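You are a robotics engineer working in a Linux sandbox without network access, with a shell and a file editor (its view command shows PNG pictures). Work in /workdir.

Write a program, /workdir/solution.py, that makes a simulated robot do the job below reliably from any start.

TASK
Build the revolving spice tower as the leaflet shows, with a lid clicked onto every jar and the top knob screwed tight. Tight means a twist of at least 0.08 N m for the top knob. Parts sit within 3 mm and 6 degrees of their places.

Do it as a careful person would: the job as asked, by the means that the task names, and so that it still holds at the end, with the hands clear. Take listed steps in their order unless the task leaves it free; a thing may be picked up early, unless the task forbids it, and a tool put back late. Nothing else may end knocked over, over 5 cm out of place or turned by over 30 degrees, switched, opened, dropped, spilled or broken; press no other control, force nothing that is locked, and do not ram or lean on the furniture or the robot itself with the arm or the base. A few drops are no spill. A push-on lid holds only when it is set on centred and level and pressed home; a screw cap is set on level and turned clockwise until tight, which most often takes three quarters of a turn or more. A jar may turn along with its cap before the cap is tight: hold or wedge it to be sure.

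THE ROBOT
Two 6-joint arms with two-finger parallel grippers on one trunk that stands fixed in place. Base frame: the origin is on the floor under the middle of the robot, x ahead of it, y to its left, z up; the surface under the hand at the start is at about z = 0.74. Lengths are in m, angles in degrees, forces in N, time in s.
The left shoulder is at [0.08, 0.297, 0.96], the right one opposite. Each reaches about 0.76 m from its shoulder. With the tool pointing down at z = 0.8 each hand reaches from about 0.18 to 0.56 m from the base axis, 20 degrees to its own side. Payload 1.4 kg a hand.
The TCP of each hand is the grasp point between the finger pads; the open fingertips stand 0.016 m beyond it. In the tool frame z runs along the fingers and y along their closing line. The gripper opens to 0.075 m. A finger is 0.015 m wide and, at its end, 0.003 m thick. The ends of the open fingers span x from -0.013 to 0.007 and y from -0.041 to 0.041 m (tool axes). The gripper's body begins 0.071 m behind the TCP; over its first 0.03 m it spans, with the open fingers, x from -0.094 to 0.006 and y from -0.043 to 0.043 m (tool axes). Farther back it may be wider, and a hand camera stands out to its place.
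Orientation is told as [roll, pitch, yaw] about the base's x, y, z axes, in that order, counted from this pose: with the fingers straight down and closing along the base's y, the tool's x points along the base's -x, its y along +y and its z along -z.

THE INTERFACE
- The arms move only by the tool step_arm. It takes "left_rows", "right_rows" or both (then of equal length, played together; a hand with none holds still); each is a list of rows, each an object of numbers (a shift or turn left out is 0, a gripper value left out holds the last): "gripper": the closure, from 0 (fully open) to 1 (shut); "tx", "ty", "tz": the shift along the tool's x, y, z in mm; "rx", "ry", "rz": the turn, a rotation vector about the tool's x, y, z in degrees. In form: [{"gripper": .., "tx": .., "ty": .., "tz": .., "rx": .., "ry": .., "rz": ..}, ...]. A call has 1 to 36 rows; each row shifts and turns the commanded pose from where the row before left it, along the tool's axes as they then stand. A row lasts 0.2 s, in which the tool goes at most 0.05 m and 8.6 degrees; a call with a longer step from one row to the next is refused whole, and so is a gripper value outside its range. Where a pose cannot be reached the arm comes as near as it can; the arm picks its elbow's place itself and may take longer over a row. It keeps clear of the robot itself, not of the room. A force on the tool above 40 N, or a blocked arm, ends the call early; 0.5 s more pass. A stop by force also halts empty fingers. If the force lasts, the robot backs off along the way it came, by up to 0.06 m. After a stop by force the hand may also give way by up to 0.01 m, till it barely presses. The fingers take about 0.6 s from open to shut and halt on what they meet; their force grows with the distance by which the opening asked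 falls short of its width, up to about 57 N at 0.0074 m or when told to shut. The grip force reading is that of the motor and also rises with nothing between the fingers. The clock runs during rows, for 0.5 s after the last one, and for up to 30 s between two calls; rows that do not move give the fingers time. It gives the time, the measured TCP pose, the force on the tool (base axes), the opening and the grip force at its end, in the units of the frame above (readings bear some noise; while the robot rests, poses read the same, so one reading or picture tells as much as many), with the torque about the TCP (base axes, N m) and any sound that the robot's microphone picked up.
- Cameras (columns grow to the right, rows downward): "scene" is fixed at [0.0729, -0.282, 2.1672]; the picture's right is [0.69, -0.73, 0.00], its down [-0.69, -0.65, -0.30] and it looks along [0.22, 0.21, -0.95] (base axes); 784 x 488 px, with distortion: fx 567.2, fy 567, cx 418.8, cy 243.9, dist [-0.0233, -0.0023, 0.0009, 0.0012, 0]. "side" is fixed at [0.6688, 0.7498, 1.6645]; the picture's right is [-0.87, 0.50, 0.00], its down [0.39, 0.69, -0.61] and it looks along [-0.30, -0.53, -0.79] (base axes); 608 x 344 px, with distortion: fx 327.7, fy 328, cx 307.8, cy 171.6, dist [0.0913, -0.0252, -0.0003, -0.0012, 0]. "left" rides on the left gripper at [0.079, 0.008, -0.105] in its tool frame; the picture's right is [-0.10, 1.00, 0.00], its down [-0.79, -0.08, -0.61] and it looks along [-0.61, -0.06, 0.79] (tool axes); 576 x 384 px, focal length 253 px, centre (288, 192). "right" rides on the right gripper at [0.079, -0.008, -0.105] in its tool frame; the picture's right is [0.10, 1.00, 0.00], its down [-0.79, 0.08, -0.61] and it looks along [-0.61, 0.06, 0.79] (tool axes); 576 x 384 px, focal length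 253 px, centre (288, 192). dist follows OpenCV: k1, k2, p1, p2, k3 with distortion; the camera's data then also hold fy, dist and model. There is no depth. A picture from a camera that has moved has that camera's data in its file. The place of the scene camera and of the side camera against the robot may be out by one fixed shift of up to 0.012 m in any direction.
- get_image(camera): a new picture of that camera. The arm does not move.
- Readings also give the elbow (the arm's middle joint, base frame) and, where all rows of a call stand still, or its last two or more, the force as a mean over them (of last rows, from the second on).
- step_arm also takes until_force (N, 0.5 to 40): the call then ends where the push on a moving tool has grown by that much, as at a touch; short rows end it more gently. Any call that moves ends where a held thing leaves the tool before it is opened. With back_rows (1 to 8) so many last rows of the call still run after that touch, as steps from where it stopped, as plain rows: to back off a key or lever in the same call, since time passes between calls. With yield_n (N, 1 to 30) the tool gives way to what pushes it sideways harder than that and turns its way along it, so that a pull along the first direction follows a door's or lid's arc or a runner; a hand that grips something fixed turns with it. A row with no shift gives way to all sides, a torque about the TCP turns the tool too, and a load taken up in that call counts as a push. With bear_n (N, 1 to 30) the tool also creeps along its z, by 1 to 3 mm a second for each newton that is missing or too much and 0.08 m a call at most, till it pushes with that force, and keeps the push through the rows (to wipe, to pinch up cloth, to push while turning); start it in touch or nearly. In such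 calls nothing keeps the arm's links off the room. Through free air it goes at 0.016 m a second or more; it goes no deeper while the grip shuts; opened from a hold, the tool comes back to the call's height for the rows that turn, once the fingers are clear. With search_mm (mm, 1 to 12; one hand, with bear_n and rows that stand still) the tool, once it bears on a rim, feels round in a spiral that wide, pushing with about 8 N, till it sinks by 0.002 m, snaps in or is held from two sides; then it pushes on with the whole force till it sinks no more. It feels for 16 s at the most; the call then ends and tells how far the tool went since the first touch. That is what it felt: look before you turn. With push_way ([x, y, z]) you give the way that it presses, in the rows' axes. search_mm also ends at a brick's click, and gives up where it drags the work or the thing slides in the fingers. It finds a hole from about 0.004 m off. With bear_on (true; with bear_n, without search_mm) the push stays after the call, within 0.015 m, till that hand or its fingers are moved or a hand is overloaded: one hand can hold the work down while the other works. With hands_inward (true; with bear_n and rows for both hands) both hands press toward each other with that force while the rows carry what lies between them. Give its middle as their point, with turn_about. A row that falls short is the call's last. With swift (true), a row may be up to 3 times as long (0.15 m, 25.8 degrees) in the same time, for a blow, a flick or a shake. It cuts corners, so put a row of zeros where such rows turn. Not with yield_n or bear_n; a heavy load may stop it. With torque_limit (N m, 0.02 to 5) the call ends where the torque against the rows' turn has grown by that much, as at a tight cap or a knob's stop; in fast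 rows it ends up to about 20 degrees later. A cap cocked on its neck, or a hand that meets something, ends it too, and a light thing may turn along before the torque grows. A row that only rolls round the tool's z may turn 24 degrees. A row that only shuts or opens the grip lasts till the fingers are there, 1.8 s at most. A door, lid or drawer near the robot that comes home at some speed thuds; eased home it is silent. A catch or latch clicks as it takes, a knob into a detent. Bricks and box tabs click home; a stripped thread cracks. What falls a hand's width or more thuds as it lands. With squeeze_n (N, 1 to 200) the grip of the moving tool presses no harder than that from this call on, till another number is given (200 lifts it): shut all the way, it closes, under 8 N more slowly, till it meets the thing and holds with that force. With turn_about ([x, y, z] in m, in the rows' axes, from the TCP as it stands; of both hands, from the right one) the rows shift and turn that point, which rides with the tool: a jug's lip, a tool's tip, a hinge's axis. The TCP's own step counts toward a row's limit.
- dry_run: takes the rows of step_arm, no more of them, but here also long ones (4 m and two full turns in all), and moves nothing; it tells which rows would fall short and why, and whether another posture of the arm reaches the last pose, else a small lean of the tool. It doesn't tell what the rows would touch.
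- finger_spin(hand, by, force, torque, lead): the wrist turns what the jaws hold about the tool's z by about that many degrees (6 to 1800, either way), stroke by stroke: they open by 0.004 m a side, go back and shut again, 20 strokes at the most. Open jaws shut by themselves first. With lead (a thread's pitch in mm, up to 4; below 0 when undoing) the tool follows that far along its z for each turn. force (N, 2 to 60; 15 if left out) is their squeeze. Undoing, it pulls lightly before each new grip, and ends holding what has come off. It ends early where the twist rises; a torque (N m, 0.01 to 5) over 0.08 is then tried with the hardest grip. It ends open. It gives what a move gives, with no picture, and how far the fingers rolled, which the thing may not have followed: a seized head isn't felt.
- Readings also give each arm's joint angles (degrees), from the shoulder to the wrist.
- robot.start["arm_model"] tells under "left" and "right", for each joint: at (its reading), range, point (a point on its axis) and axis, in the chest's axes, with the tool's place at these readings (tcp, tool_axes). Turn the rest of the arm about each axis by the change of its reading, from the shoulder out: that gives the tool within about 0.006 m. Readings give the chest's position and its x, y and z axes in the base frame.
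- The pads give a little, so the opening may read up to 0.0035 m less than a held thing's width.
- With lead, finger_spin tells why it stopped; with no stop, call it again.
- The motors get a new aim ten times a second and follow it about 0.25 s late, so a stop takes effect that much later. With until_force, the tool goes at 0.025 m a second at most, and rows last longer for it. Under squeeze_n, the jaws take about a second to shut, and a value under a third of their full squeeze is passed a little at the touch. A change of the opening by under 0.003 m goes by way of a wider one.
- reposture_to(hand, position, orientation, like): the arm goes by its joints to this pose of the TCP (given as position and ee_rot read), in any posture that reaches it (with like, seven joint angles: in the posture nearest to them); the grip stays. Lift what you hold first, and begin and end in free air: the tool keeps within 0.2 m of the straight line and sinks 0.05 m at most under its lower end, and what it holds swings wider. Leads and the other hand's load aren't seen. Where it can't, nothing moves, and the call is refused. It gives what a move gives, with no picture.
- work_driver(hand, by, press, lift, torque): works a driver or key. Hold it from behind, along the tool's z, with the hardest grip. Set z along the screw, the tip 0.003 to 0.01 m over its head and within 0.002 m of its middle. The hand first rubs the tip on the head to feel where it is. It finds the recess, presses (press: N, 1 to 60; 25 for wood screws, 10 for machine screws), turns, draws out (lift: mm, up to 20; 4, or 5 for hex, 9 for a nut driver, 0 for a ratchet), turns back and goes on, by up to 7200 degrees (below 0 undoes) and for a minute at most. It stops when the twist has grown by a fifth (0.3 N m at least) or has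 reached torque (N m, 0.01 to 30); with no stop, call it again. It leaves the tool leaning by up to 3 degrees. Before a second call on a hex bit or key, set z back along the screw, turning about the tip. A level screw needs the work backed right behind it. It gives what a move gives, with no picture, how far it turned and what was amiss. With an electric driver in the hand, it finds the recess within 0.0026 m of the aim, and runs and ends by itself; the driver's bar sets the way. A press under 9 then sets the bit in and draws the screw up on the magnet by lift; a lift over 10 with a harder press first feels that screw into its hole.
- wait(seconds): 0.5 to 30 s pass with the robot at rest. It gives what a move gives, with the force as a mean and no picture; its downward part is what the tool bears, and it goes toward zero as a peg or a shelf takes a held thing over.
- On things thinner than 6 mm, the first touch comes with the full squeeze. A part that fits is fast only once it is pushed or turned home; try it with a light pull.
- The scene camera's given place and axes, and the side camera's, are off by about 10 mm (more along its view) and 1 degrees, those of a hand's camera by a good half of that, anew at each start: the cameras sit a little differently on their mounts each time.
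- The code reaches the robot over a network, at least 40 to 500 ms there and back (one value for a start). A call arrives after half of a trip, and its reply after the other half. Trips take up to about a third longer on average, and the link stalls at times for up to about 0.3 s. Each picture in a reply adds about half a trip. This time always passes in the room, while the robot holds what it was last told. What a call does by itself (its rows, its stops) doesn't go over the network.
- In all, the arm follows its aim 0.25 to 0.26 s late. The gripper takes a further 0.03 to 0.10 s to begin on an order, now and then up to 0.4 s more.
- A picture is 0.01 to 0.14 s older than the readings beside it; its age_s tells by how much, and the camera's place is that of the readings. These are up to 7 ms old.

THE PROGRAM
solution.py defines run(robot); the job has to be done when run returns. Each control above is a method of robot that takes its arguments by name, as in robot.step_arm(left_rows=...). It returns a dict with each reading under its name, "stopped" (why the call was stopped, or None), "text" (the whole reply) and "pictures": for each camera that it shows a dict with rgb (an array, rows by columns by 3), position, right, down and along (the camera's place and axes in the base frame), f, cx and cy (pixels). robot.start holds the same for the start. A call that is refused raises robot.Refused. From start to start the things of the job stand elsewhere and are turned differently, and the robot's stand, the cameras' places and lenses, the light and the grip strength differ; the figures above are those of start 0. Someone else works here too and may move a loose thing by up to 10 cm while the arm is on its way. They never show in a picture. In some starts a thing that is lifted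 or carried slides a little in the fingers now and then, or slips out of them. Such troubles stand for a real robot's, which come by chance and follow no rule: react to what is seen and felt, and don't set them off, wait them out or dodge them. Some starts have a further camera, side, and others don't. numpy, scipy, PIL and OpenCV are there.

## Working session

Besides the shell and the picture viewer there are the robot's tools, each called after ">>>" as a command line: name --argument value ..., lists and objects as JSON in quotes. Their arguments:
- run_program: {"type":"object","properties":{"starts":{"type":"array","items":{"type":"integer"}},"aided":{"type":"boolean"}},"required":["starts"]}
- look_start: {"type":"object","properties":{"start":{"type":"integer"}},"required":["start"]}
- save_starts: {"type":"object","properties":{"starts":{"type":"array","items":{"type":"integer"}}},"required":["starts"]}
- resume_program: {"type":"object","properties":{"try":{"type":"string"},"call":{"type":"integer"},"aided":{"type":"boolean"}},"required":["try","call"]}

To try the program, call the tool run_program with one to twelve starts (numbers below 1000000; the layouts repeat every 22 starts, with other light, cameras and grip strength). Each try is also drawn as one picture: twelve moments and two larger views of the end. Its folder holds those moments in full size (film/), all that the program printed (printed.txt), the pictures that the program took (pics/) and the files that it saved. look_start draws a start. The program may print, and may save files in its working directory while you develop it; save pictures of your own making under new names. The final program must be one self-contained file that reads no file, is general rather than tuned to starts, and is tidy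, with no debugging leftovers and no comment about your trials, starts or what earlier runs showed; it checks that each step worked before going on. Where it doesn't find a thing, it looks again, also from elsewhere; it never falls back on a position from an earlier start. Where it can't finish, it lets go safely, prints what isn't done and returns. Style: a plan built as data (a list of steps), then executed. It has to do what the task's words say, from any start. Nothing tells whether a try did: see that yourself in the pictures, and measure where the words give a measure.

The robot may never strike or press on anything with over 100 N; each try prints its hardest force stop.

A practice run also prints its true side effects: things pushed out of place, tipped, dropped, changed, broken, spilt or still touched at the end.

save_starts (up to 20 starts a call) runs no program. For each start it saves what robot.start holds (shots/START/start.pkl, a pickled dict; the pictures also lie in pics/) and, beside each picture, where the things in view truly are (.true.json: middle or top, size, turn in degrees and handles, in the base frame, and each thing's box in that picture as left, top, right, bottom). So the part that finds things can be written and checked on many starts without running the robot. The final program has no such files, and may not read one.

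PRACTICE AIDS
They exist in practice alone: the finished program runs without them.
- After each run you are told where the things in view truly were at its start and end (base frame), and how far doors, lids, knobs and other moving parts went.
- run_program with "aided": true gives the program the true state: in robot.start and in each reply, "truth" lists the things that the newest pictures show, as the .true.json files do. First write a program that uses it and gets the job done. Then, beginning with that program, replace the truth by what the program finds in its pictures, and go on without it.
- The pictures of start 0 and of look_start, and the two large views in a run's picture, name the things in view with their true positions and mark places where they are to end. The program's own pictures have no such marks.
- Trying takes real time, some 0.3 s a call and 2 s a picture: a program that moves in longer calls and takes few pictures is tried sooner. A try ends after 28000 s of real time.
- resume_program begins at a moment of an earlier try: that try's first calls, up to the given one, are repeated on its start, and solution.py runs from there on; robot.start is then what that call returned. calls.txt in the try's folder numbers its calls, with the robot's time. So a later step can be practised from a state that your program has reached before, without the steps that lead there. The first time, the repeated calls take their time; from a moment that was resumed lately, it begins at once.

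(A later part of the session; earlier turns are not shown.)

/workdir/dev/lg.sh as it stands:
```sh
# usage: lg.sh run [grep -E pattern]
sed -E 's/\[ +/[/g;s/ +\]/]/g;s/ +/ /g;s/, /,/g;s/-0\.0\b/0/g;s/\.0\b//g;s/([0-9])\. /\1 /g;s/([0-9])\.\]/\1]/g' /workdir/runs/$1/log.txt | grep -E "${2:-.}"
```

>>> run_program --starts '[22,23,32,3]' --aided true

```text
start 22: the program ran to its end; ended at 453 s after 196 calls; force stops 0; side effects: sp large lid3 is still touched; picture: runs/016_start22/film.png
truly, at the start (base frame, m): spice tower foot middle [0.49, 0.09, 0.838], turned -90.0 degrees; large carousel middle [0.521, 0.269, 0.764], turned -2.0 degrees; large spice jar middle [0.281, 0.16, 0.767], turned -78.0 degrees; large spice jar middle [0.367, 0.369, 0.776], turned -16.0 degrees; large spice jar middle [0.276, 0.244, 0.767], turned -97.0 degrees; large spice jar middle [0.555, 0.519, 0.767], turned 14.0 degrees; small carousel middle [0.528, -0.095, 0.78], turned -90.0 degrees; small spice jar middle [0.5, -0.197, 0.772], turned 18.0 degrees; small spice jar middle [0.418, -0.106, 0.772], turned 117.0 degrees; small spice jar middle [0.334, -0.088, 0.772], turned 115.0 degrees; small spice jar middle [0.712, -0.176, 0.763], turned 163.0 degrees; spacer tube middle [0.279, 0.082, 0.75], turned 89.0 degrees; large spice jar lid middle [0.366, 0.567, 0.746], turned -6.0 degrees; large spice jar lid middle [0.714, 0.42, 0.746], turned 68.0 degrees; large spice jar lid middle [0.28, 0.431, 0.746], turned -116.0 degrees; large spice jar lid middle [0.482, 0.387, 0.755], turned 102.0 degrees
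truly, at the end (base frame, m): spice tower foot middle [0.49, 0.09, 0.838], turned -90.0 degrees; large carousel middle [0.49, 0.09, 0.782], turned -82.0 degrees; large spice jar middle [0.453, 0.117, 0.798], turned 164.0 degrees; large spice jar middle [0.526, 0.063, 0.8], turned 128.0 degrees; large spice jar middle [0.462, 0.054, 0.799], turned -112.0 degrees; large spice jar middle [0.517, 0.126, 0.799], turned -138.0 degrees; small carousel middle [0.528, -0.095, 0.78], turned -90.0 degrees; small spice jar middle [0.5, -0.197, 0.772], turned 18.0 degrees; small spice jar middle [0.418, -0.106, 0.772], turned 117.0 degrees; small spice jar middle [0.334, -0.088, 0.772], turned 114.0 degrees; small spice jar middle [0.712, -0.176, 0.763], turned 163.0 degrees; spacer tube middle [0.279, 0.082, 0.75], turned 89.0 degrees; large spice jar lid middle [0.366, 0.567, 0.746], turned -6.0 degrees; large spice jar lid middle [0.714, 0.42, 0.746], turned 68.0 degrees; large spice jar lid middle [0.28, 0.431, 0.746], turned -116.0 degrees; large spice jar lid middle [0.466, 0.107, 0.832], turned 50.0 degrees

start 23: the program ran to its end; ended at 425 s after 207 calls; force stops 0; side effects: sp large lid3 is still touched; picture: runs/016_start23/film.png
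truly, at the start (base frame, m): spice tower foot middle [0.49, 0.09, 0.838], turned -90.0 degrees; large carousel middle [0.523, 0.302, 0.764], turned 84.0 degrees; large spice jar middle [0.258, 0.217, 0.761], turned 96.0 degrees; large spice jar middle [0.327, 0.073, 0.776], turned 114.0 degrees; large spice jar middle [0.283, 0.491, 0.767], turned 131.0 degrees; large spice jar middle [0.287, 0.367, 0.767], turned -94.0 degrees; small carousel middle [0.528, -0.095, 0.78], turned -90.0 degrees; small spice jar middle [0.521, -0.199, 0.772], turned 57.0 degrees; small spice jar middle [0.309, -0.333, 0.763], turned 14.0 degrees; small spice jar middle [0.259, -0.145, 0.758], turned 88.0 degrees; small spice jar middle [0.292, -0.022, 0.763], turned -62.0 degrees; spacer tube middle [0.278, -0.21, 0.767], turned -85.0 degrees; large spice jar lid middle [0.458, 0.538, 0.746], turned 98.0 degrees; large spice jar lid middle [0.627, 0.466, 0.751], turned 59.0 degrees; large spice jar lid middle [0.71, 0.363, 0.746], turned 159.0 degrees; large spice jar lid middle [0.361, 0.526, 0.746], turned -67.0 degrees
truly, at the end (base frame, m): spice tower foot middle [0.49, 0.09, 0.838], turned -90.0 degrees; large carousel middle [0.49, 0.09, 0.782], turned -82.0 degrees; large spice jar middle [0.453, 0.118, 0.798], turned -71.0 degrees; large spice jar middle [0.517, 0.127, 0.799], turned 18.0 degrees; large spice jar middle [0.526, 0.063, 0.8], turned -142.0 degrees; large spice jar middle [0.462, 0.054, 0.799], turned -97.0 degrees; small carousel middle [0.528, -0.095, 0.78], turned -90.0 degrees; small spice jar middle [0.521, -0.199, 0.772], turned 57.0 degrees; small spice jar middle [0.309, -0.333, 0.763], turned 14.0 degrees; small spice jar middle [0.259, -0.145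, 0.758], turned 88.0 degrees; small spice jar middle [0.292, -0.022, 0.763], turned -62.0 degrees; spacer tube middle [0.278, -0.21, 0.767], turned -85.0 degrees; large spice jar lid middle [0.458, 0.538, 0.746], turned 98.0 degrees; large spice jar lid middle [0.627, 0.466, 0.751], turned 59.0 degrees; large spice jar lid middle [0.71, 0.363, 0.746], turned 159.0 degrees; large spice jar lid middle [0.465, 0.109, 0.832], turned -142.0 degrees

start 32: the program ran to its end; ended at 537 s after 272 calls; force stops 0; side effects: sp large lid3 is still touched; picture: runs/016_start32/film.png
truly, at the start (base frame, m): spice tower foot middle [0.44, 0.14, 0.838], turned -90.0 degrees; large carousel middle [0.478, 0.325, 0.764], turned -90.0 degrees; large spice jar middle [0.305, 0.255, 0.776], turned -90.0 degrees; large spice jar middle [0.268, 0.328, 0.776], turned 163.0 degrees; large spice jar middle [0.297, 0.433, 0.776], turned 60.0 degrees; large spice jar middle [0.577, 0.448, 0.772], turned -167.0 degrees; small carousel middle [0.452, -0.07, 0.78], turned -140.0 degrees; small spice jar middle [0.235, 0.223, 0.763], turned 111.0 degrees; small spice jar middle [0.641, -0.258, 0.763], turned -90.0 degrees; small spice jar middle [0.316, -0.178, 0.772], turned -160.0 degrees; small spice jar middle [0.628, -0.087, 0.763], turned 164.0 degrees; spacer tube middle [0.326, 0.334, 0.776], turned -159.0 degrees; large spice jar lid middle [0.311, 0.171, 0.755], turned 83.0 degrees; large spice jar lid middle [0.277, 0.59, 0.746], turned 76.0 degrees; large spice jar lid middle [0.319, 0.509, 0.755], turned 81.0 degrees; large spice jar lid middle [0.481, 0.555, 0.746], turned -105.0 degrees
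truly, at the end (base frame, m): spice tower foot middle [0.44, 0.14, 0.838], turned -90.0 degrees; large carousel middle [0.44, 0.14, 0.782], turned 38.0 degrees; large spice jar middle [0.395, 0.145, 0.798], turned -84.0 degrees; large spice jar middle [0.446, 0.186, 0.798], turned -22.0 degrees; large spice jar middle [0.435, 0.095, 0.798], turned 100.0 degrees; large spice jar middle [0.486, 0.135, 0.798], turned -1.0 degrees; small carousel middle [0.452, -0.07, 0.78], turned -140.0 degrees; small spice jar middle [0.235, 0.223, 0.763], turned 111.0 degrees; small spice jar middle [0.641, -0.258, 0.763], turned -90.0 degrees; small spice jar middle [0.316, -0.178, 0.772], turned -160.0 degrees; small spice jar middle [0.628, -0.087, 0.763], turned 164.0 degrees; spacer tube middle [0.326, 0.334, 0.776], turned -159.0 degrees; large spice jar lid middle [0.311, 0.171, 0.755], turned 83.0 degrees; large spice jar lid middle [0.277, 0.59, 0.746], turned 76.0 degrees; large spice jar lid middle [0.319, 0.509, 0.755], turned 81.0 degrees; large spice jar lid middle [0.411, 0.143, 0.861], turned -142.0 degrees

start 3: the program ran to its end; ended at 183 s after 77 calls; force stops 0; side effects: sp knob is still touched; picture: runs/016_start3/film.png
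truly, at the start (base frame, m): spice tower foot middle [0.44, 0.04, 0.838], turned -90.0 degrees; large carousel middle [0.478, 0.225, 0.764], turned -90.0 degrees; large spice jar middle [0.214, 0.055, 0.767], turned 84.0 degrees; large spice jar middle [0.226, 0.2, 0.767], turned 85.0 degrees; large spice jar middle [0.238, 0.287, 0.772], turned -128.0 degrees; large spice jar middle [0.342, 0.214, 0.776], turned -27.0 degrees; small carousel middle [0.478, -0.145, 0.78], turned -90.0 degrees; small spice jar middle [0.23, -0.081, 0.763], turned 168.0 degrees; small spice jar middle [0.317, 0.079, 0.772], turned 81.0 degrees; small spice jar middle [0.311, -0.403, 0.763], turned 0.0 degrees; small spice jar middle [0.503, -0.266, 0.772], turned -83.0 degrees; spacer tube middle [0.232, -0.14, 0.767], turned -151.0 degrees; large spice jar lid middle [0.639, 0.318, 0.746], turned -28.0 degrees; large spice jar lid middle [0.225, 0.377, 0.746], turned 43.0 degrees; large spice jar lid middle [0.457, 0.502, 0.746], turned -61.0 degrees; large spice jar lid middle [0.495, 0.368, 0.755], turned -145.0 degrees
truly, at the end (base frame, m): spice tower foot middle [0.44, 0.04, 0.838], turned -90.0 degrees; large carousel middle [0.44, 0.04, 0.782], turned -76.0 degrees; large spice jar middle [0.214, 0.055, 0.767], turned 84.0 degrees; large spice jar middle [0.226, 0.2, 0.767], turned 85.0 degrees; large spice jar middle [0.238, 0.287, 0.772], turned -128.0 degrees; large spice jar middle [0.342, 0.214, 0.776], turned -27.0 degrees; small carousel middle [0.478, -0.145, 0.78], turned -90.0 degrees; small spice jar middle [0.23, -0.081, 0.763], turned 168.0 degrees; small spice jar middle [0.317, 0.079, 0.772], turned 81.0 degrees; small spice jar middle [0.311, -0.403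, 0.763], turned 0.0 degrees; small spice jar middle [0.503, -0.266, 0.772], turned -83.0 degrees; spacer tube middle [0.232, -0.14, 0.767], turned -151.0 degrees; large spice jar lid middle [0.639, 0.318, 0.746], turned -28.0 degrees; large spice jar lid middle [0.225, 0.377, 0.746], turned 43.0 degrees; large spice jar lid middle [0.457, 0.502, 0.746], turned -61.0 degrees; large spice jar lid middle [0.495, 0.368, 0.755], turned -145.0 degrees
```

```bash
cd /workdir; for s in 22 23 32; do echo == $s; bash dev/lg.sh 016_start$s 'hook| on |press |TROUBLE|Error|FORGET|search |TEXT'; done;  bash dev/lg.sh 016_start3 | tail -n +20 | head -50
```

```text
== 22
186 hook 0.78 [4.92 -0.52 5.05] [-1.14 -1.46 0.69]
237 hook 0.76 [6.08 0.76 5.68] [-0.1 0.22 1.24]
303 hook 0.81 [6.97 1.08 8.16] [-1.65 1.19 0.95]
355 hook 0.75 [6.57 -1.06 6.94] [-1.53 -0.16 1.07]
401 hook 0.29 [6.3 1.16 3.15] [-1.74 0.38 0.82]
404 on [2.25 0.25 12.7] []
406 press 6 [2.28 -1.37 12.44] []
408 press 12 [1.08 -1.76 11.28] []
409 press 18 [-0.42 0.03 10.77] []
411 TEXT [] [21.94 19.52 122.63 -4.08 78.29 -10.29]
412 TROUBLE the left arm was stopped: stopped in row 3 (left hand): the arm was blocked; the commanded pose is now the measured one 13 ['proceed','click_on','bear','play']
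422 hook 0.36 [5.78 0.13 3.05] [-3.41 -1.19 -0.16]
425 on [0.55 -0.79 11.1] []
426 press 6 [-0.01 -0.65 10.71] []
428 press 12 [-0.91 -0.42 9.72] []
429 press 18 [-1.46 -1.35 9.78] []
431 TEXT [] [23.2 18.01 127.61 -12.59 83.09 -2.91]
432 TROUBLE the left arm was stopped: stopped in row 3 (left hand): the arm was blocked; the commanded pose is now the measured one 13 ['proceed','click_on','bear','play']
442 hook 0.37 [2.98 1.86 3.23] [-0.98 0.32 2.21]
445 on [3.65 0.06 13.03] []
447 press 6 [2.95 -1.67 12.35] []
448 press 12 [2.74 -1.28 11.8] []
450 press 18 [1.76 -2.26 10.96] []
452 TEXT [] [22.09 18.91 128.02 -15.69 77.8 -8.09]
453 TROUBLE the left arm was stopped: stopped in row 3 (left hand): the arm was blocked; the commanded pose is now the measured one 13 ['proceed','click_on','bear','play']
== 23
167 hook 0.79 [8.16 -0.31 6.36] [0.96 -1.11 1.26]
217 hook 0.72 [4.99 2.31 5.27] [-1.52 0.64 0.76]
265 hook 0.68 [6.32 0.46 5.78] [-0.5 -1.28 1.76]
350 hook 1.02 [5.12 -0.04 5.39] [-1.42 -0.36 -0.83]
382 hook 0.3 [6.16 0.59 4.72] [-1.8 0.46 1.93]
385 on [2.34 -0.01 12.93] []
386 press 6 [2.82 -0.79 12.92] []
388 press 12 [2.36 -2.11 12.01] []
389 press 18 [1.41 -2.54 12.1] []
391 TEXT [] [22.07 18.78 123.39 -5.71 77.71 -11.11]
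391 TROUBLE the left arm was stopped: stopped in row 3 (left hand): the arm was blocked; the commanded pose is now the measured one 13 ['proceed','click_on','bear','play']
399 hook 0.32 [5.42 0.4 4.06] [-0.11 -0.2 2.18]
402 on [2.99 -0.19 12.22] []
403 press 6 [3.3 -0.75 11.96] []
405 press 12 [3.08 -0.3 11.49] []
406 press 18 [2.88 -0.84 11.84] []
408 TEXT [] [22.52 19.19 123 -6.2 78.59 -10.3]
408 TROUBLE the left arm was stopped: stopped in row 3 (left hand): the arm was blocked; the commanded pose is now the measured one 13 ['proceed','click_on','bear','play']
416 hook 0.32 [6.01 0.53 2.67] [1.12 0.3 1.47]
419 on [3.32 2.02 12.35] []
420 press 6 [3.81 0.24 12.23] []
422 press 12 [3.69 0.1 12] []
423 press 18 [2.72 1.09 11.82] []
424 TEXT [] [22.55 19.01 123.71 -7.5 79.13 -9.49]
425 TROUBLE the left arm was stopped: stopped in row 3 (left hand): the arm was blocked; the commanded pose is now the measured one 13 ['proceed','click_on','bear','play']
== 32
163 hook 0.84 [5.89 0.32 4.57] [-0.99 -0.16 -1.22]
212 hook 0.72 [6.43 -1.85 5.1] [-1.25 -0.06 -0.49]
259 FORGET large jar [0.31 0.25 0.75]
259 TROUBLE the large jar is no longer where it was 13 ['proceed','fetch','pick','see_loose']
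289 hook 1.1 [3.89 0.02 7.28] [-1.86 1.71 0.5]
323 search 4 [('large jar',[0.362,0.288,0.749],[0,0,1])] []
393 hook 0.73 [5.88 -0.63 5.51] [-2.81 -0.39 -0.67]
404 hook 0.69 [5.56 1.63 4.83] [-0.38 0.86 0.21]
438 hook 0.27 [6.49 -1.18 2.62] [-4.23 -0.26 -0.97]
448 hook 0.3 [6.27 0.96 2.69] [2.16 -0.31 0.75] [0.82 -1.16 0.6]
451 on [3.2 -0.49 12.04] []
452 press 6 [3.02 -1.91 12.32] []
453 press 12 [2.31 -1.34 12.14] []
454 press 18 [1.03 -0 11.37] []
455 press 24 [-2.35 2.49 6.24] []
464 hook 0.33 [5.05 -0.46 2.37] [1.13 0.14 1.44]
467 on [3.37 -0.75 12.4] []
468 press 6 [3.43 -0.33 12.49] []
469 press 12 [3.28 1.44 12.25] []
471 press 18 [2.33 0.68 12.22] []
472 TEXT ["left hand out of reach,approached as far as the arm can: row 3 (row 3: the arm would meet the robot's body; short by 0.014 m and 2 degrees)"] [27.3 9.59 137.77 -9.61 99.1 10.41]
473 TROUBLE the left arm was stopped: stopped in row 3 (left hand): the arm was blocked; the commanded pose is now the measured one 13 ['proceed','click_on','bear','play']
481 hook 0.33 [4.73 0.73 2.46] [1.64 -1.56 1.27]
484 on [3.05 -1.84 12.13] []
485 press 6 [3.3 -0.39 12.13] []
486 press 12 [2.5 0.5 11.78] []
487 press 18 [2.57 1.48 12.06] []
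488 TEXT ["left hand out of reach,approached as far as the arm can: row 2 (row 2: the arm would meet the robot's body; short by 0.005 m and 1 degrees)"] [29.08 10.49 138.17 -8.02 104.31 16.41]
489 TROUBLE the left arm was stopped: out of reach 13 ['proceed','click_on','bear','play']
497 hook 0.36 [4.08 0.76 2.98] [1.49 -1.68 1.95]
500 on [4.4 -1.78 12.54] []
509 hook 0.36 [3.91 -1.26 4.16] [0.24 -0.58 1.82]
511 on [4.9 -1.59 12.56] []
520 hook 0.37 [4.57 -1.24 3.41] [1.46 -0.03 1.4]
523 on [4.61 -1.5 12.15] []
531 hook 0.36 [3.88 -1.5 2.72] [0.48 0.5 1.24]
534 on [4.16 -0.71 12.25] []
537 TROUBLE the red lid does not click on 7 ['proceed','click_on']
145 plan top knob [0.22 0.13 0.74] [-0 0 1] 3.323 [('right',32,32,32)]
163 TEXT ["right hand out of reach,approached as far as the arm can: row 7 (row 7: the arm would meet the robot's body; short by 0.003 m and 0 degrees)"] [65.27 33.19 104.28 13.99 75.61 -23.1]
164 TROUBLE the right arm was stopped: out of reach 25 ['proceed','fetch','pick','go','travel','fly','follow','play']
164 plan top knob [0.22 0.13 0.74] [-0 0 1] 3.736 [('right',44,44,44)]
169 hover top knob 0.698 [1.3 -0.27 1.31]
172 descend [[-0.5,1.3,-0.4]]
173 grip 32 32
180 held 0.759 [-9.6 -0.5 2.4 -0.2 0.7 -0]
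180 tower 0 [-5.1 -6.2 3.3 0 0 -20]
180 TROUBLE the tower is not where it was 9 ['proceed','__init__','look']
182 held 0.723 [-0.4 0.1 0.2 0.1 -0.3 -0]
182 tower 0 [-1.8 -0.6 -2 0 0.1 -20]
182 TROUBLE the tower is not where it was 9 ['proceed','__init__','look']
182 Traceback (most recent call last):
 File "solution.py",line 2299,in run
 (proceed if tower.built(FOOT) else work)(tower)
 ~~~~~~~~~~~~~~~~~~~~~~~~~~~~~~~~~~~~~~~~^^^^^^^
 File "solution.py",line 2213,in work
 proceed(tower)
 ~~~~~~~^^^^^^^
 File "solution.py",line 2223,in proceed
 fitting = Fitting(tower,arm,step.way)
 File "solution.py",line 2025,in __init__
 self.look()
 ~~~~~~~~~^^
 File "solution.py",line 2032,in look
 raise Trouble("the tower is not where it was")
<run_path>.Trouble: the tower is not where it was
```

```bash
cd /workdir && ls && wc -l src/*.py dev/*.py && cat src/job.py
```

```text
dev
old
pics
runs
shots
solution.py
src
start0
   232 src/arm.py
   182 src/bench.py
   100 src/calibration.py
   250 src/finder.py
   155 src/grasps.py
   141 src/handling.py
   229 src/job.py
   172 src/kin.py
    75 src/shapes.py
   130 src/space.py
   250 src/survey.py
   127 src/tower.py
   192 src/vision.py
   106 dev/ba0.py
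    24 dev/ba1.py
    26 dev/body.py
    38 dev/col1.py
    49 dev/dbg.py
     8 dev/ed.py
    36 dev/exp1.py
    33 dev/exp2.py
    19 dev/exp3.py
    58 dev/exp4.py
    90 dev/exp5.py
    21 dev/exp6.py
    12 dev/f1.py
    20 dev/f2.py
    21 dev/f3.py
    46 dev/f4.py
     6 dev/f5.py
    23 dev/f6.py
    13 dev/f7.py
     7 dev/f8.py
    35 dev/fake.py
   108 dev/gripfit.py
    12 dev/id1.py
    33 dev/km.py
    28 dev/km2.py
    13 dev/lib.py
    16 dev/main.py
    29 dev/s1.py
    54 dev/s2.py
    30 dev/s3.py
     6 dev/sn.py
    12 dev/summ.py
    11 dev/summ2.py
    10 dev/t1.py
    11 dev/t2.py
    10 dev/t3.py
    17 dev/t4.py
     8 dev/t5.py
    15 dev/tk.py
    30 dev/util.py
  3379 total

# ---------------------------------------------------------------- fitting parts together

HOOK_TILT, HOOK_AHEAD = math.radians(12), 0.006


class Fitting:
    """A held part above its seat. Places are told from the seat: ahead of the hand, to its left, and up."""

    def __init__(self, tower, arm, way):
        self.tower, self.bench, self.arm, self.part = tower, tower.bench, arm, arm.held
        self.seat, stop = berth(tower, arm, self.part, way, present_grasp(arm), False)
        self.reach = stop.reach()
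        if self.reach is None:
            put_aside(self.bench, arm)
            raise Trouble(f"the {self.part.shape.name} cannot be built in as it is held")
        self.frame = inverse(tower.foot.T) @ self.reach.place
        self.bench.go(arm, arm.joints(self.reach.above))
        self.look()

    def look(self):
        view = self.bench.see_held(self.arm)
        score = self.tower.see(view)
        SNAP(view, [self.tower.tier, *self.tower.riders, self.part], "above " + self.part.shape.name)
        if score < FAINT:
            raise Trouble("the tower is not where it was")

    def tool(self, ahead=0.0, up=0.0, tilt=0.0, left=0.0):
        return self.tower.foot.T @ self.frame @ pose(rot_y(-tilt), (ahead, left, up)) @ present_grasp(self.arm)[0].T

    @property
    def point(self):
        return apply(self.arm.T, self.arm.hold[:3, 3])

    @property
    def place(self):
        return apply(inverse(self.tower.foot.T @ self.frame), self.point)

    def withdraw(self, up):
        self.arm.bear()
        self.arm.feel(self.arm.T, shifted(self.arm.T, UP * (up - self.place[2])), 0.005)

    def hook(self, depth, tilt):
        """Dips the tilted part's low edge behind the rim and draws it back till it catches and so centres.

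        Gives the press that keeps it there, or None where it did not catch.
        """
        arm = self.arm
        seat = self.tower.foot.T @ self.frame
        arm.glide(self.tool(HOOK_AHEAD, depth + 0.022, tilt))
        slope = arm.rates(self.point)[2] @ arm.swinging(self.point, seat[:3, 0])
        arm.descend(self.tool(HOOK_AHEAD, depth + 0.001 + slope * HOOK_AHEAD, tilt), (0.004, 0.0025), arm.hold[:3, 3])
        log = [round(slope, 2), (self.place - UP * depth) * 1e3]
        for _ in range(2):
            arm.bear(arm.swinging(self.point, apply(seat, (-0.008, 0, 0)) - self.point), 5)
            ahead, left, up = self.place - UP * depth
            log.append((self.place - UP * depth) * 1e3)
            if ahead < 0.002:
                break
        DEBUG("hook", *log)
        if -0.0035 < ahead < 0.003:
            return arm.swinging(self.point, -0.005 * seat[:3, 0])
        return None

    def finish(self):
        let_go(self.reach)
        self.tower.add(self.part, self.seat)
        view = self.bench.look(self.arm)
        self.tower.see(view)
        probe = Part(self.part.shape, self.part.T)
        score = fit_pose(probe, [view], self.bench.space(self.part).parts, (0.001, 0.001, 0.005, 0.1, 0.1, FIRM), (6, 4, 3, 2.5))
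        DEBUG("placed", self.part.shape.name, score, (difference(probe.T, self.part.T) * [1e3, 1e3, 1e3, 57.3, 57.3, 57.3]).round(1))
        SNAP(view, [probe], "placed " + self.part.shape.name)


def insert(fitting):
    """Stands a jar in its pocket."""
    arm = fitting.arm
    for _ in range(4):
        press = fitting.hook(POCKET_DEPTH, HOOK_TILT)
        if press is not None:
            arm.follow(arm.line(arm.T, fitting.tool(up=0.005), 0.002), press)
            DEBUG("in", fitting.place * 1e3)
            if fitting.place[2] < POCKET_DEPTH - 0.002 and np.linalg.norm(fitting.place[:2]) < 0.003:
                arm.feel(arm.T, shifted(arm.T, -UP * (fitting.place[2] + 0.001)), 0.0012, 0.0007)
                DEBUG("down", fitting.place * 1e3)
                if fitting.place[2] < 0.005:
                    return
        fitting.withdraw(POCKET_DEPTH + 0.03)
        fitting.look()
    raise Trouble(f"the {fitting.part.shape.name} does not go into its pocket")


def click_on(fitting):
    """Sets a lid on its jar and presses till it clicks."""
    arm, link = fitting.arm, fitting.bench.link
    link.sounds.clear()
    for _ in range(4):
        press = fitting.hook(LID_DEPTH, -HOOK_TILT)
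        if press is not None:
            arm.follow(arm.line(arm.T, fitting.tool(up=LID_DEPTH - 0.005), 0.002), press)
            DEBUG("on", fitting.place * 1e3, link.sounds)
            for force in (6, 12, 18, 24):
                if link.heard("snap", "click") or np.linalg.norm(fitting.place[:2]) > 0.004:
                    break
                arm.bear(arm.pushing(fitting.point, -UP * force), 3)
                DEBUG("press", force, fitting.place * 1e3, link.sounds)
        if link.heard("snap", "click"):
            return
        fitting.withdraw(LID_DEPTH + 0.03)
        fitting.look()
    raise Trouble(f"the {fitting.part.shape.name} does not click on")


def thread(fitting):
    """Slips a part over the rod and slides it down to its seat."""
    arm, seat = fitting.arm, fitting.seat[2, 3]
    top, step = ROD_TOP - seat, ROD_SHOULDER - seat
    for _ in range(4):
        arm.descend(fitting.tool(up=top + 0.004), (0.002, 0.003), arm.hold[:3, 3])
        arm.feel(fitting.tool(up=top + 0.004), fitting.tool(up=step + 0.002), 0.003)
        DEBUG("stud", (fitting.place - UP * step) * 1e3)
        for sway in (0.001, 0.0013, 0.0016, 0.002):
            up = fitting.place[2]
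            if not step - 0.009 < up < top - 0.002 or np.linalg.norm(fitting.place[:2]) > 0.0045:
                break
            arm.feel(fitting.tool(up=up), fitting.tool(up=up - 0.01), 0.0008, sway)
            DEBUG("shoulder", (fitting.place - UP * step) * 1e3)
        if fitting.place[2] < step - 0.006 and np.linalg.norm(fitting.place[:2]) < 0.004:
            break
        fitting.withdraw(top + 0.02)
        fitting.look()
    else:
        raise Trouble(f"the {fitting.part.shape.name} does not go onto the rod")
    arm.fingers(0, 5)
    for _ in range(10):
        up = fitting.place[2]
        if up < 0.003:
            break
        arm.feel(fitting.tool(up=up), fitting.tool(up=max(up - 0.04, -0.002)), 0.004, 0.0008)
        DEBUG("rod", fitting.place * 1e3)


def screw_on(fitting):
    arm, link, b = fitting.arm, fitting.bench.link, fitting.bench
    SAVE(fitting.bench, "knob")
    top = ROD_TOP - ROD_SHOULDER
    rd = lambda: (fitting.place * 1e3, link.reply[arm.hand + "_moment"], link.reply[arm.hand + "_force"], arm.gap * 1e3)
    for _ in range(5):
        arm.descend(fitting.tool(up=top + 0.004), (0.001, 0.003), arm.hold[:3, 3])
        arm.feel(fitting.tool(up=top + 0.004), fitting.tool(up=top - 0.002), 0.002); DEBUG("K1", *rd())
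        for sway in (.0015, .002):
            up = fitting.place[2]
            arm.feel(fitting.tool(up=up), fitting.tool(up=up - 0.004), 0.0003, sway); DEBUG("K2", *rd())
        seat = fitting.tower.foot.T @ fitting.frame; seen = []
        for way in (1, -1):
            arm.bear(arm.swinging(fitting.point, way * 0.008 * seat[:3, 1]), 4); DEBUG("K3", *rd()); seen.append(fitting.place[1])
        arm.bear()
        if np.ptp(seen) < .005: break
        fitting.withdraw(top + .02); fitting.look()
    else: raise SystemExit
    def path(a, c, up):
        T = fitting.tool(up=up); return [arm.joints(turned(T, seat[:3, 3], UP * x)) for x in np.radians(np.linspace(a, c, 2 + abs(c - a) // 5))]
    start = 0
    for k in range(26):
        up = fitting.place[2]
        for a, c in ((start, -15), (-15, -45)):
            arm.follow(path(a, c, up), arm.pushing(fitting.point, -UP * 2)); DEBUG("turn", k, *rd())
        arm.bear(); arm.fingers(.044)
        v = arm.look(); arm.calibration.cover_hand(v, arm.gap); probe = Part(KNOB, shifted(seat, UP * up)); slide_to_match(probe, [v], [], np.outer(np.arange(-10, 5) * MM, UP))
        sc = fit_pose(probe, [v], [], (.001, .001, .005, .02, .02, FIRM)); DEBUG("knob", sc, (probe.place - seat[:3, 3]) * 1e3)
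        if k % 5 == 0: SNAP(v, [probe], "knob")
        if k % 3 == 0: TRUTH(b, "foot", "knob")
        if sc < .3: break
        arm.follow(path(-45, 45, (probe.place - seat[:3, 3])[2])); start = 45
        arm.fingers(0, 8 if k < 20 else 15)
    raise SystemExit


def over_rod(shape):
    return [(0, np.eye(4)), (ROD_TOP + 0.022 - ROD_SEATS[shape], np.eye(4))]


def over_rim(depth, tilt):
    return [(0, np.eye(4)), (depth, pose(rot_y(-tilt), (HOOK_AHEAD, 0, 0))), (depth + 0.035, pose(rot_y(-tilt)))]


# ---------------------------------------------------------------- the job

Step = collections.namedtuple("Step", "text shape fit way")

PLAN = [
    Step("slide the large carousel onto the rod", LARGE_CAROUSEL, thread, over_rod(LARGE_CAROUSEL)),
    Step("stand the large jars in it", LARGE_JAR, insert, over_rim(POCKET_DEPTH, HOOK_TILT)),
    Step("click the red lids on", LARGE_LID, click_on, over_rim(LID_DEPTH, -HOOK_TILT)),
    Step("slide the spacer tube onto the rod", SPACER, thread, over_rod(SPACER)),
    Step("slide the small carousel onto the rod", SMALL_CAROUSEL, thread, over_rod(SMALL_CAROUSEL)),
    Step("stand the small jars in it", SMALL_JAR, insert, over_rim(POCKET_DEPTH, HOOK_TILT)),
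    Step("click the yellow lids on", SMALL_LID, click_on, over_rim(LID_DEPTH, -HOOK_TILT)),
    Step("screw the top knob tight", KNOB, screw_on, over_rod(KNOB)),
]


def work(tower):
    bench, failures = tower.bench, 0
    bench.loose(FOOT)[0].seat = np.eye(4) if not tower.built(FOOT) else None
    proceed(tower)


def proceed(tower):
    bench, failures = tower.bench, 0
    while steps := [step for step in PLAN if len(tower.built(step.shape)) < step.shape.count]:
        step = steps[0]
        if not failures: SAVE(bench, "p%02d" % len(tower.built()))
        try:
            arm = next((arm for arm in bench.arms.values() if arm.held), None) or fetch(tower, step.shape, step.way)
            fitting = Fitting(tower, arm, step.way)
            step.fit(fitting)
            fitting.finish()
            failures = 0
        except Trouble as trouble:
            DEBUG("TROUBLE", trouble, traceback.format_exc().count("\n"), [f.name for f in traceback.extract_tb(trouble.__traceback__)])
            failures += 1
            if failures > 2:
                raise
            for arm in bench.arms.values():
                if arm.held and not holds(arm):
                    arm.held.T = arm.T @ arm.hold
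                    lose(bench, arm)
```

```bash
cd /workdir && cat src/arm.py
```

```text
# ---------------------------------------------------------------- moving an arm

FRICTION = np.radians([0.24, 0.32, 0.32, 0.31, 0.37, 0.28])
FRICTION_BY_LOAD = np.radians([0, 0.048, 0.035, 0.03, 0.03, 0])


class Trouble(Exception):
    """A step did not go as it should."""


class Link:
    """The robot, its latest readings, and what it has heard since the list was last emptied."""

    def __init__(self, robot):
        self.robot, self.reply, self.sounds = robot, robot.start, []

    def call(self, control, **arguments):
        try:
            self.reply = getattr(self.robot, control)(**arguments)
        except self.robot.Refused as refusal:
            raise Trouble(f"the robot refused a move: {refusal}") from None
        if self.reply.get("heard"):
            self.sounds.append(str(self.reply["heard"]))
        return self.reply

    def heard(self, *words):
        return any(word in sound for word in words for sound in self.sounds)

    def picture(self, camera):
        return self.robot.get_image(camera=camera)["pictures"][camera]


class Lag:
    """How far an arm's joints rest short of their aim, learnt from its moves by a Kalman filter.

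    The values are a factor on each joint's friction, a steady offset for each joint, and the load in N.
    """

    DRIFT = np.r_[[0.01] * 6, [0.0005] * 6, 0]

    def __init__(self, hand):
        self.hand = hand
        self.values = np.r_[np.ones(6), np.zeros(7)]
        self.cover = np.diag(np.r_[[0.2] * 6, [0.002] * 6, 0] ** 2)

    def terms(self, q, way):
        friction = FRICTION + FRICTION_BY_LOAD * np.abs(gravity(self.hand, q))
        return np.c_[np.diag(way * friction), np.eye(6), jacobian(self.hand, q)[2] / STIFFNESS]

    def at(self, q, way):
        return self.terms(q, way) @ self.values

    def carry(self, weight):
        self.cover[-1, :] = self.cover[:, -1] = 0
        self.values[-1], self.cover[-1, -1] = weight, (0.5 * weight) ** 2

    def learn(self, q, way, lag, telling):
        self.cover += np.diag(self.DRIFT ** 2)
        for terms, seen in zip(self.terms(q, way)[telling], lag[telling]):
            miss = seen - terms @ self.values
            gain = self.cover @ terms / (terms @ self.cover @ terms + 0.002 ** 2 + miss ** 2 / 4)
            self.values += gain * miss
            self.cover -= np.outer(gain, terms @ self.cover)


class Arm:
    """An arm, steered by the angles that its motors aim at; the aim leads each joint by its lag."""

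    def __init__(self, link, hand):
        self.link, self.hand, self.gains = link, hand, 1
        self.command = read_pose(link.reply, hand)
        self.calibration = Calibration(hand, inverse(self.command) @ View(hand, link.reply["pictures"][hand]).T)
        self.aim, self.way, self.lag = self.q, np.zeros(6), Lag(hand)
        self.held = self.hold = self.width = None
        self.mishaps = []

    @property
    def q(self):
        return read_joints(self.link.reply, self.hand)

    @property
    def gap(self):
        return self.link.reply[self.hand + "_finger_gap"]

    @property
    def T(self):
        q = self.q
        return self.calibration.tool(q, STIFFNESS * (self.aim - q))

    def joints(self, T):
        q = self.calibration.joints(T, -0.02)
        if q is None:
            raise Trouble("a pose is out of reach")
        return q

    def synchronise(self, lift=0.0):
        """Makes the robot's aim a known one, at the start and after a stopped move."""
        aim = solve_joints(self.hand, shifted(chain(self.hand, self.q)[0], UP * lift), -0.1)
        self.aim, self.way = self.q if aim is None else aim, np.zeros(6)
        T = chain(self.hand, self.aim)[0]
        turn = Rotation.from_matrix(T[:3, :3] @ rot_y(math.pi)).as_euler("xyz", degrees=True)
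        try:
            self.link.call("reposture_to", hand=self.hand, position=T[:3, 3].tolist(), orientation=turn.tolist(),
                           like=np.insert(np.degrees(self.aim), 2, 0).tolist())
        except Trouble:
            self.aim = self.q
        self.command = chain(self.hand, self.aim)[0]

    def play(self, aims):
        """Runs through these aims, a row to each, or more where the step is too long for one."""
        rows = []
        for aim in aims:
            for between in np.linspace(self.aim, aim, 2 + int(row_share(self.hand, self.aim, aim) / 0.9))[1:]:
                step = inverse(self.command) @ chain(self.hand, between)[0]
                values = np.r_[step[:3, 3] / MM, np.degrees(rotvec(step[:3, :3]))].round(1)
                rows.append(dict(zip(("tx", "ty", "tz", "rx", "ry", "rz"), values.tolist())))
                self.command = self.command @ pose(rot(np.radians(values[3:])), values[:3] * MM)
            self.aim = aim
        for first in range(0, len(rows), 36):
            reply = self.link.call("step_arm", **{self.hand + "_rows": rows[first:first + 36]})
            if reply["stopped"] or "out of reach" in reply["text"]:
                DEBUG("TEXT", [l for l in reply["text"].split("\n") if "out of reach" in l], np.degrees(self.q))
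                self.mishaps.append(self.calibration.tool(self.aim))
                self.synchronise(0.003)
                raise Trouble(f"the {self.hand} arm was stopped: {reply['stopped'] or 'out of reach'}")

    def fingers(self, gap, squeeze=200):
        rows = [{"gripper": float(np.clip(1 - gap / FULL_GAP, 0, 1))}]
        if self.link.call("step_arm", squeeze_n=squeeze, **{self.hand + "_rows": rows})["stopped"]:
            self.synchronise()

    def follow(self, path, press=0.0):
        """Leads the joints along a path; press is added to their aims."""
        aims, turning = [], self.q
        for q in [*path, path[-1]]:
            moving = np.abs(q - turning) > 0.001
            self.way = np.where(moving, np.sign(q - turning), self.way)
            turning = np.where(moving, q, turning)
            aims.append(q + self.lag.at(q, self.way) + press)
        self.play(aims)

    def fly(self, path):
        """Follows a path through free air, and learns from where the joints come to rest."""
        before = self.q
        self.follow(path)
        q = self.q
        self.lag.learn(q, self.way, self.aim - q, (q - before) * self.way > 0.005)
        LAG(self, before)

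    def travel(self, corners, pace=0.8):
        """Goes through these joint angles, easing in and out of each leg."""
        path = []
        for a, b in zip([self.q, *corners], corners):
            count = math.ceil(1.25 * row_share(self.hand, a, b, 6) / pace) + 1
            time = np.linspace(0, 1, count + 1)[1:]
            path += list(a + np.outer(0.55 * time + 0.45 * (1 - np.cos(np.pi * time)) / 2, b - a))
        self.fly(path)

    def line(self, start, end, step):
        """Joint angles along the straight way between two tool poses."""
        twist = difference(end, start)
        count = math.ceil(max(np.linalg.norm(twist[:3]), 0.08 * np.linalg.norm(twist[3:]), 1e-6) / step)
        return [self.joints(nudged(start, twist * k / count)) for k in range(1, count + 1)]

    def glide(self, T, step=0.008):
        self.fly(self.line(self.T, T, step))

    def descend(self, T, tolerance, point=PAD, tries=4):
        """Comes down onto T, anew till this point of the tool is within tolerance (level, upward) of its place."""
        log = []
        for _ in range(tries):
            if apply(self.T, point)[2] < apply(T, point)[2] + 0.008:
                self.glide(shifted(T, UP * 0.014))
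            self.glide(T, np.clip(np.linalg.norm(difference(T, self.T)[:3]) / 6, 0.003, 0.007))
            miss = apply(self.T, point) - apply(T, point)
            log.append((miss @ level_axes(T) * 1e3).round(1).tolist())
            if np.linalg.norm(miss[:2]) < tolerance[0] and abs(miss[2]) < tolerance[1]:
                break
        DEBUG("descend", log)
        if np.linalg.norm(miss) > 0.009:
            self.mishaps.append(T)
            self.bear()
            raise Trouble(f"something is in the way of the {self.hand} hand")

    def feel(self, start, end, step, sway=0.0):
        """Goes from start to end in touch with something, circling by sway so that nothing sticks."""
        twist = difference(end, start)
        count = math.ceil(np.linalg.norm(twist[:3]) / step + 1e-6)
        poses = [shifted(nudged(start, twist * k / count), sway * (k < count) * rot_z(k * math.pi / 3)[0])
                 for k in range(1, count + 1)]
        self.follow([self.joints(T) for T in poses])

    def bear(self, press=0.0, rows=2):
        """Aims by press beyond where the joints are; with none, it takes the strain out of the arm."""
        self.way = np.zeros(6)
        self.play(np.linspace(self.aim, self.q + self.lag.at(self.q, self.way) + press, rows + 1)[1:])

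    def rates(self, point):
        """How a point that rides with the tool shifts and turns with each joint."""
        q = self.q
        J = jacobian(self.hand, q + self.calibration.values[:6])
        J[:3] += np.cross(J[3:].T, point - self.T[:3, 3]).T
        return J

    def pushing(self, point, force, torque=(0, 0, 0)):
        """The press with which the hand bears on a point with this force and torque."""
        return self.rates(point).T @ np.r_[force, torque] / STIFFNESS

    def swinging(self, point, shift):
        """The turn of the soft wrist joints alone that moves a point by this shift, seen from above."""
        return np.r_[0, 0, 0, np.linalg.solve(self.rates(point)[:2, 3:5], shift[:2]), 0]

    def look(self):
        view = View(self.hand, self.link.picture(self.hand), self.gains)
        view.q = self.q
        view.drive = STIFFNESS * (self.aim - view.q)
        view.T = self.T @ self.calibration.mount
        return view


def level_axes(T):
    """Ahead, to the left and up, as the columns of a matrix, for a tool whose fingers close about level."""
    return rot_z(math.atan2(-T[0, 1], T[1, 1]))


def row_share(hand, a, b, pieces=1):
    """How many of the longest rows the way between two sets of joint angles takes."""
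    poses = [chain(hand, q)[0] for q in np.linspace(a, b, pieces + 1)]
    twists = np.array([difference(after, before) for before, after in zip(poses, poses[1:])])
    return pieces * max(np.linalg.norm(twists[:, :3], axis=1).max() / 0.05,
                        np.linalg.norm(twists[:, 3:], axis=1).max() / math.radians(8.6))
```

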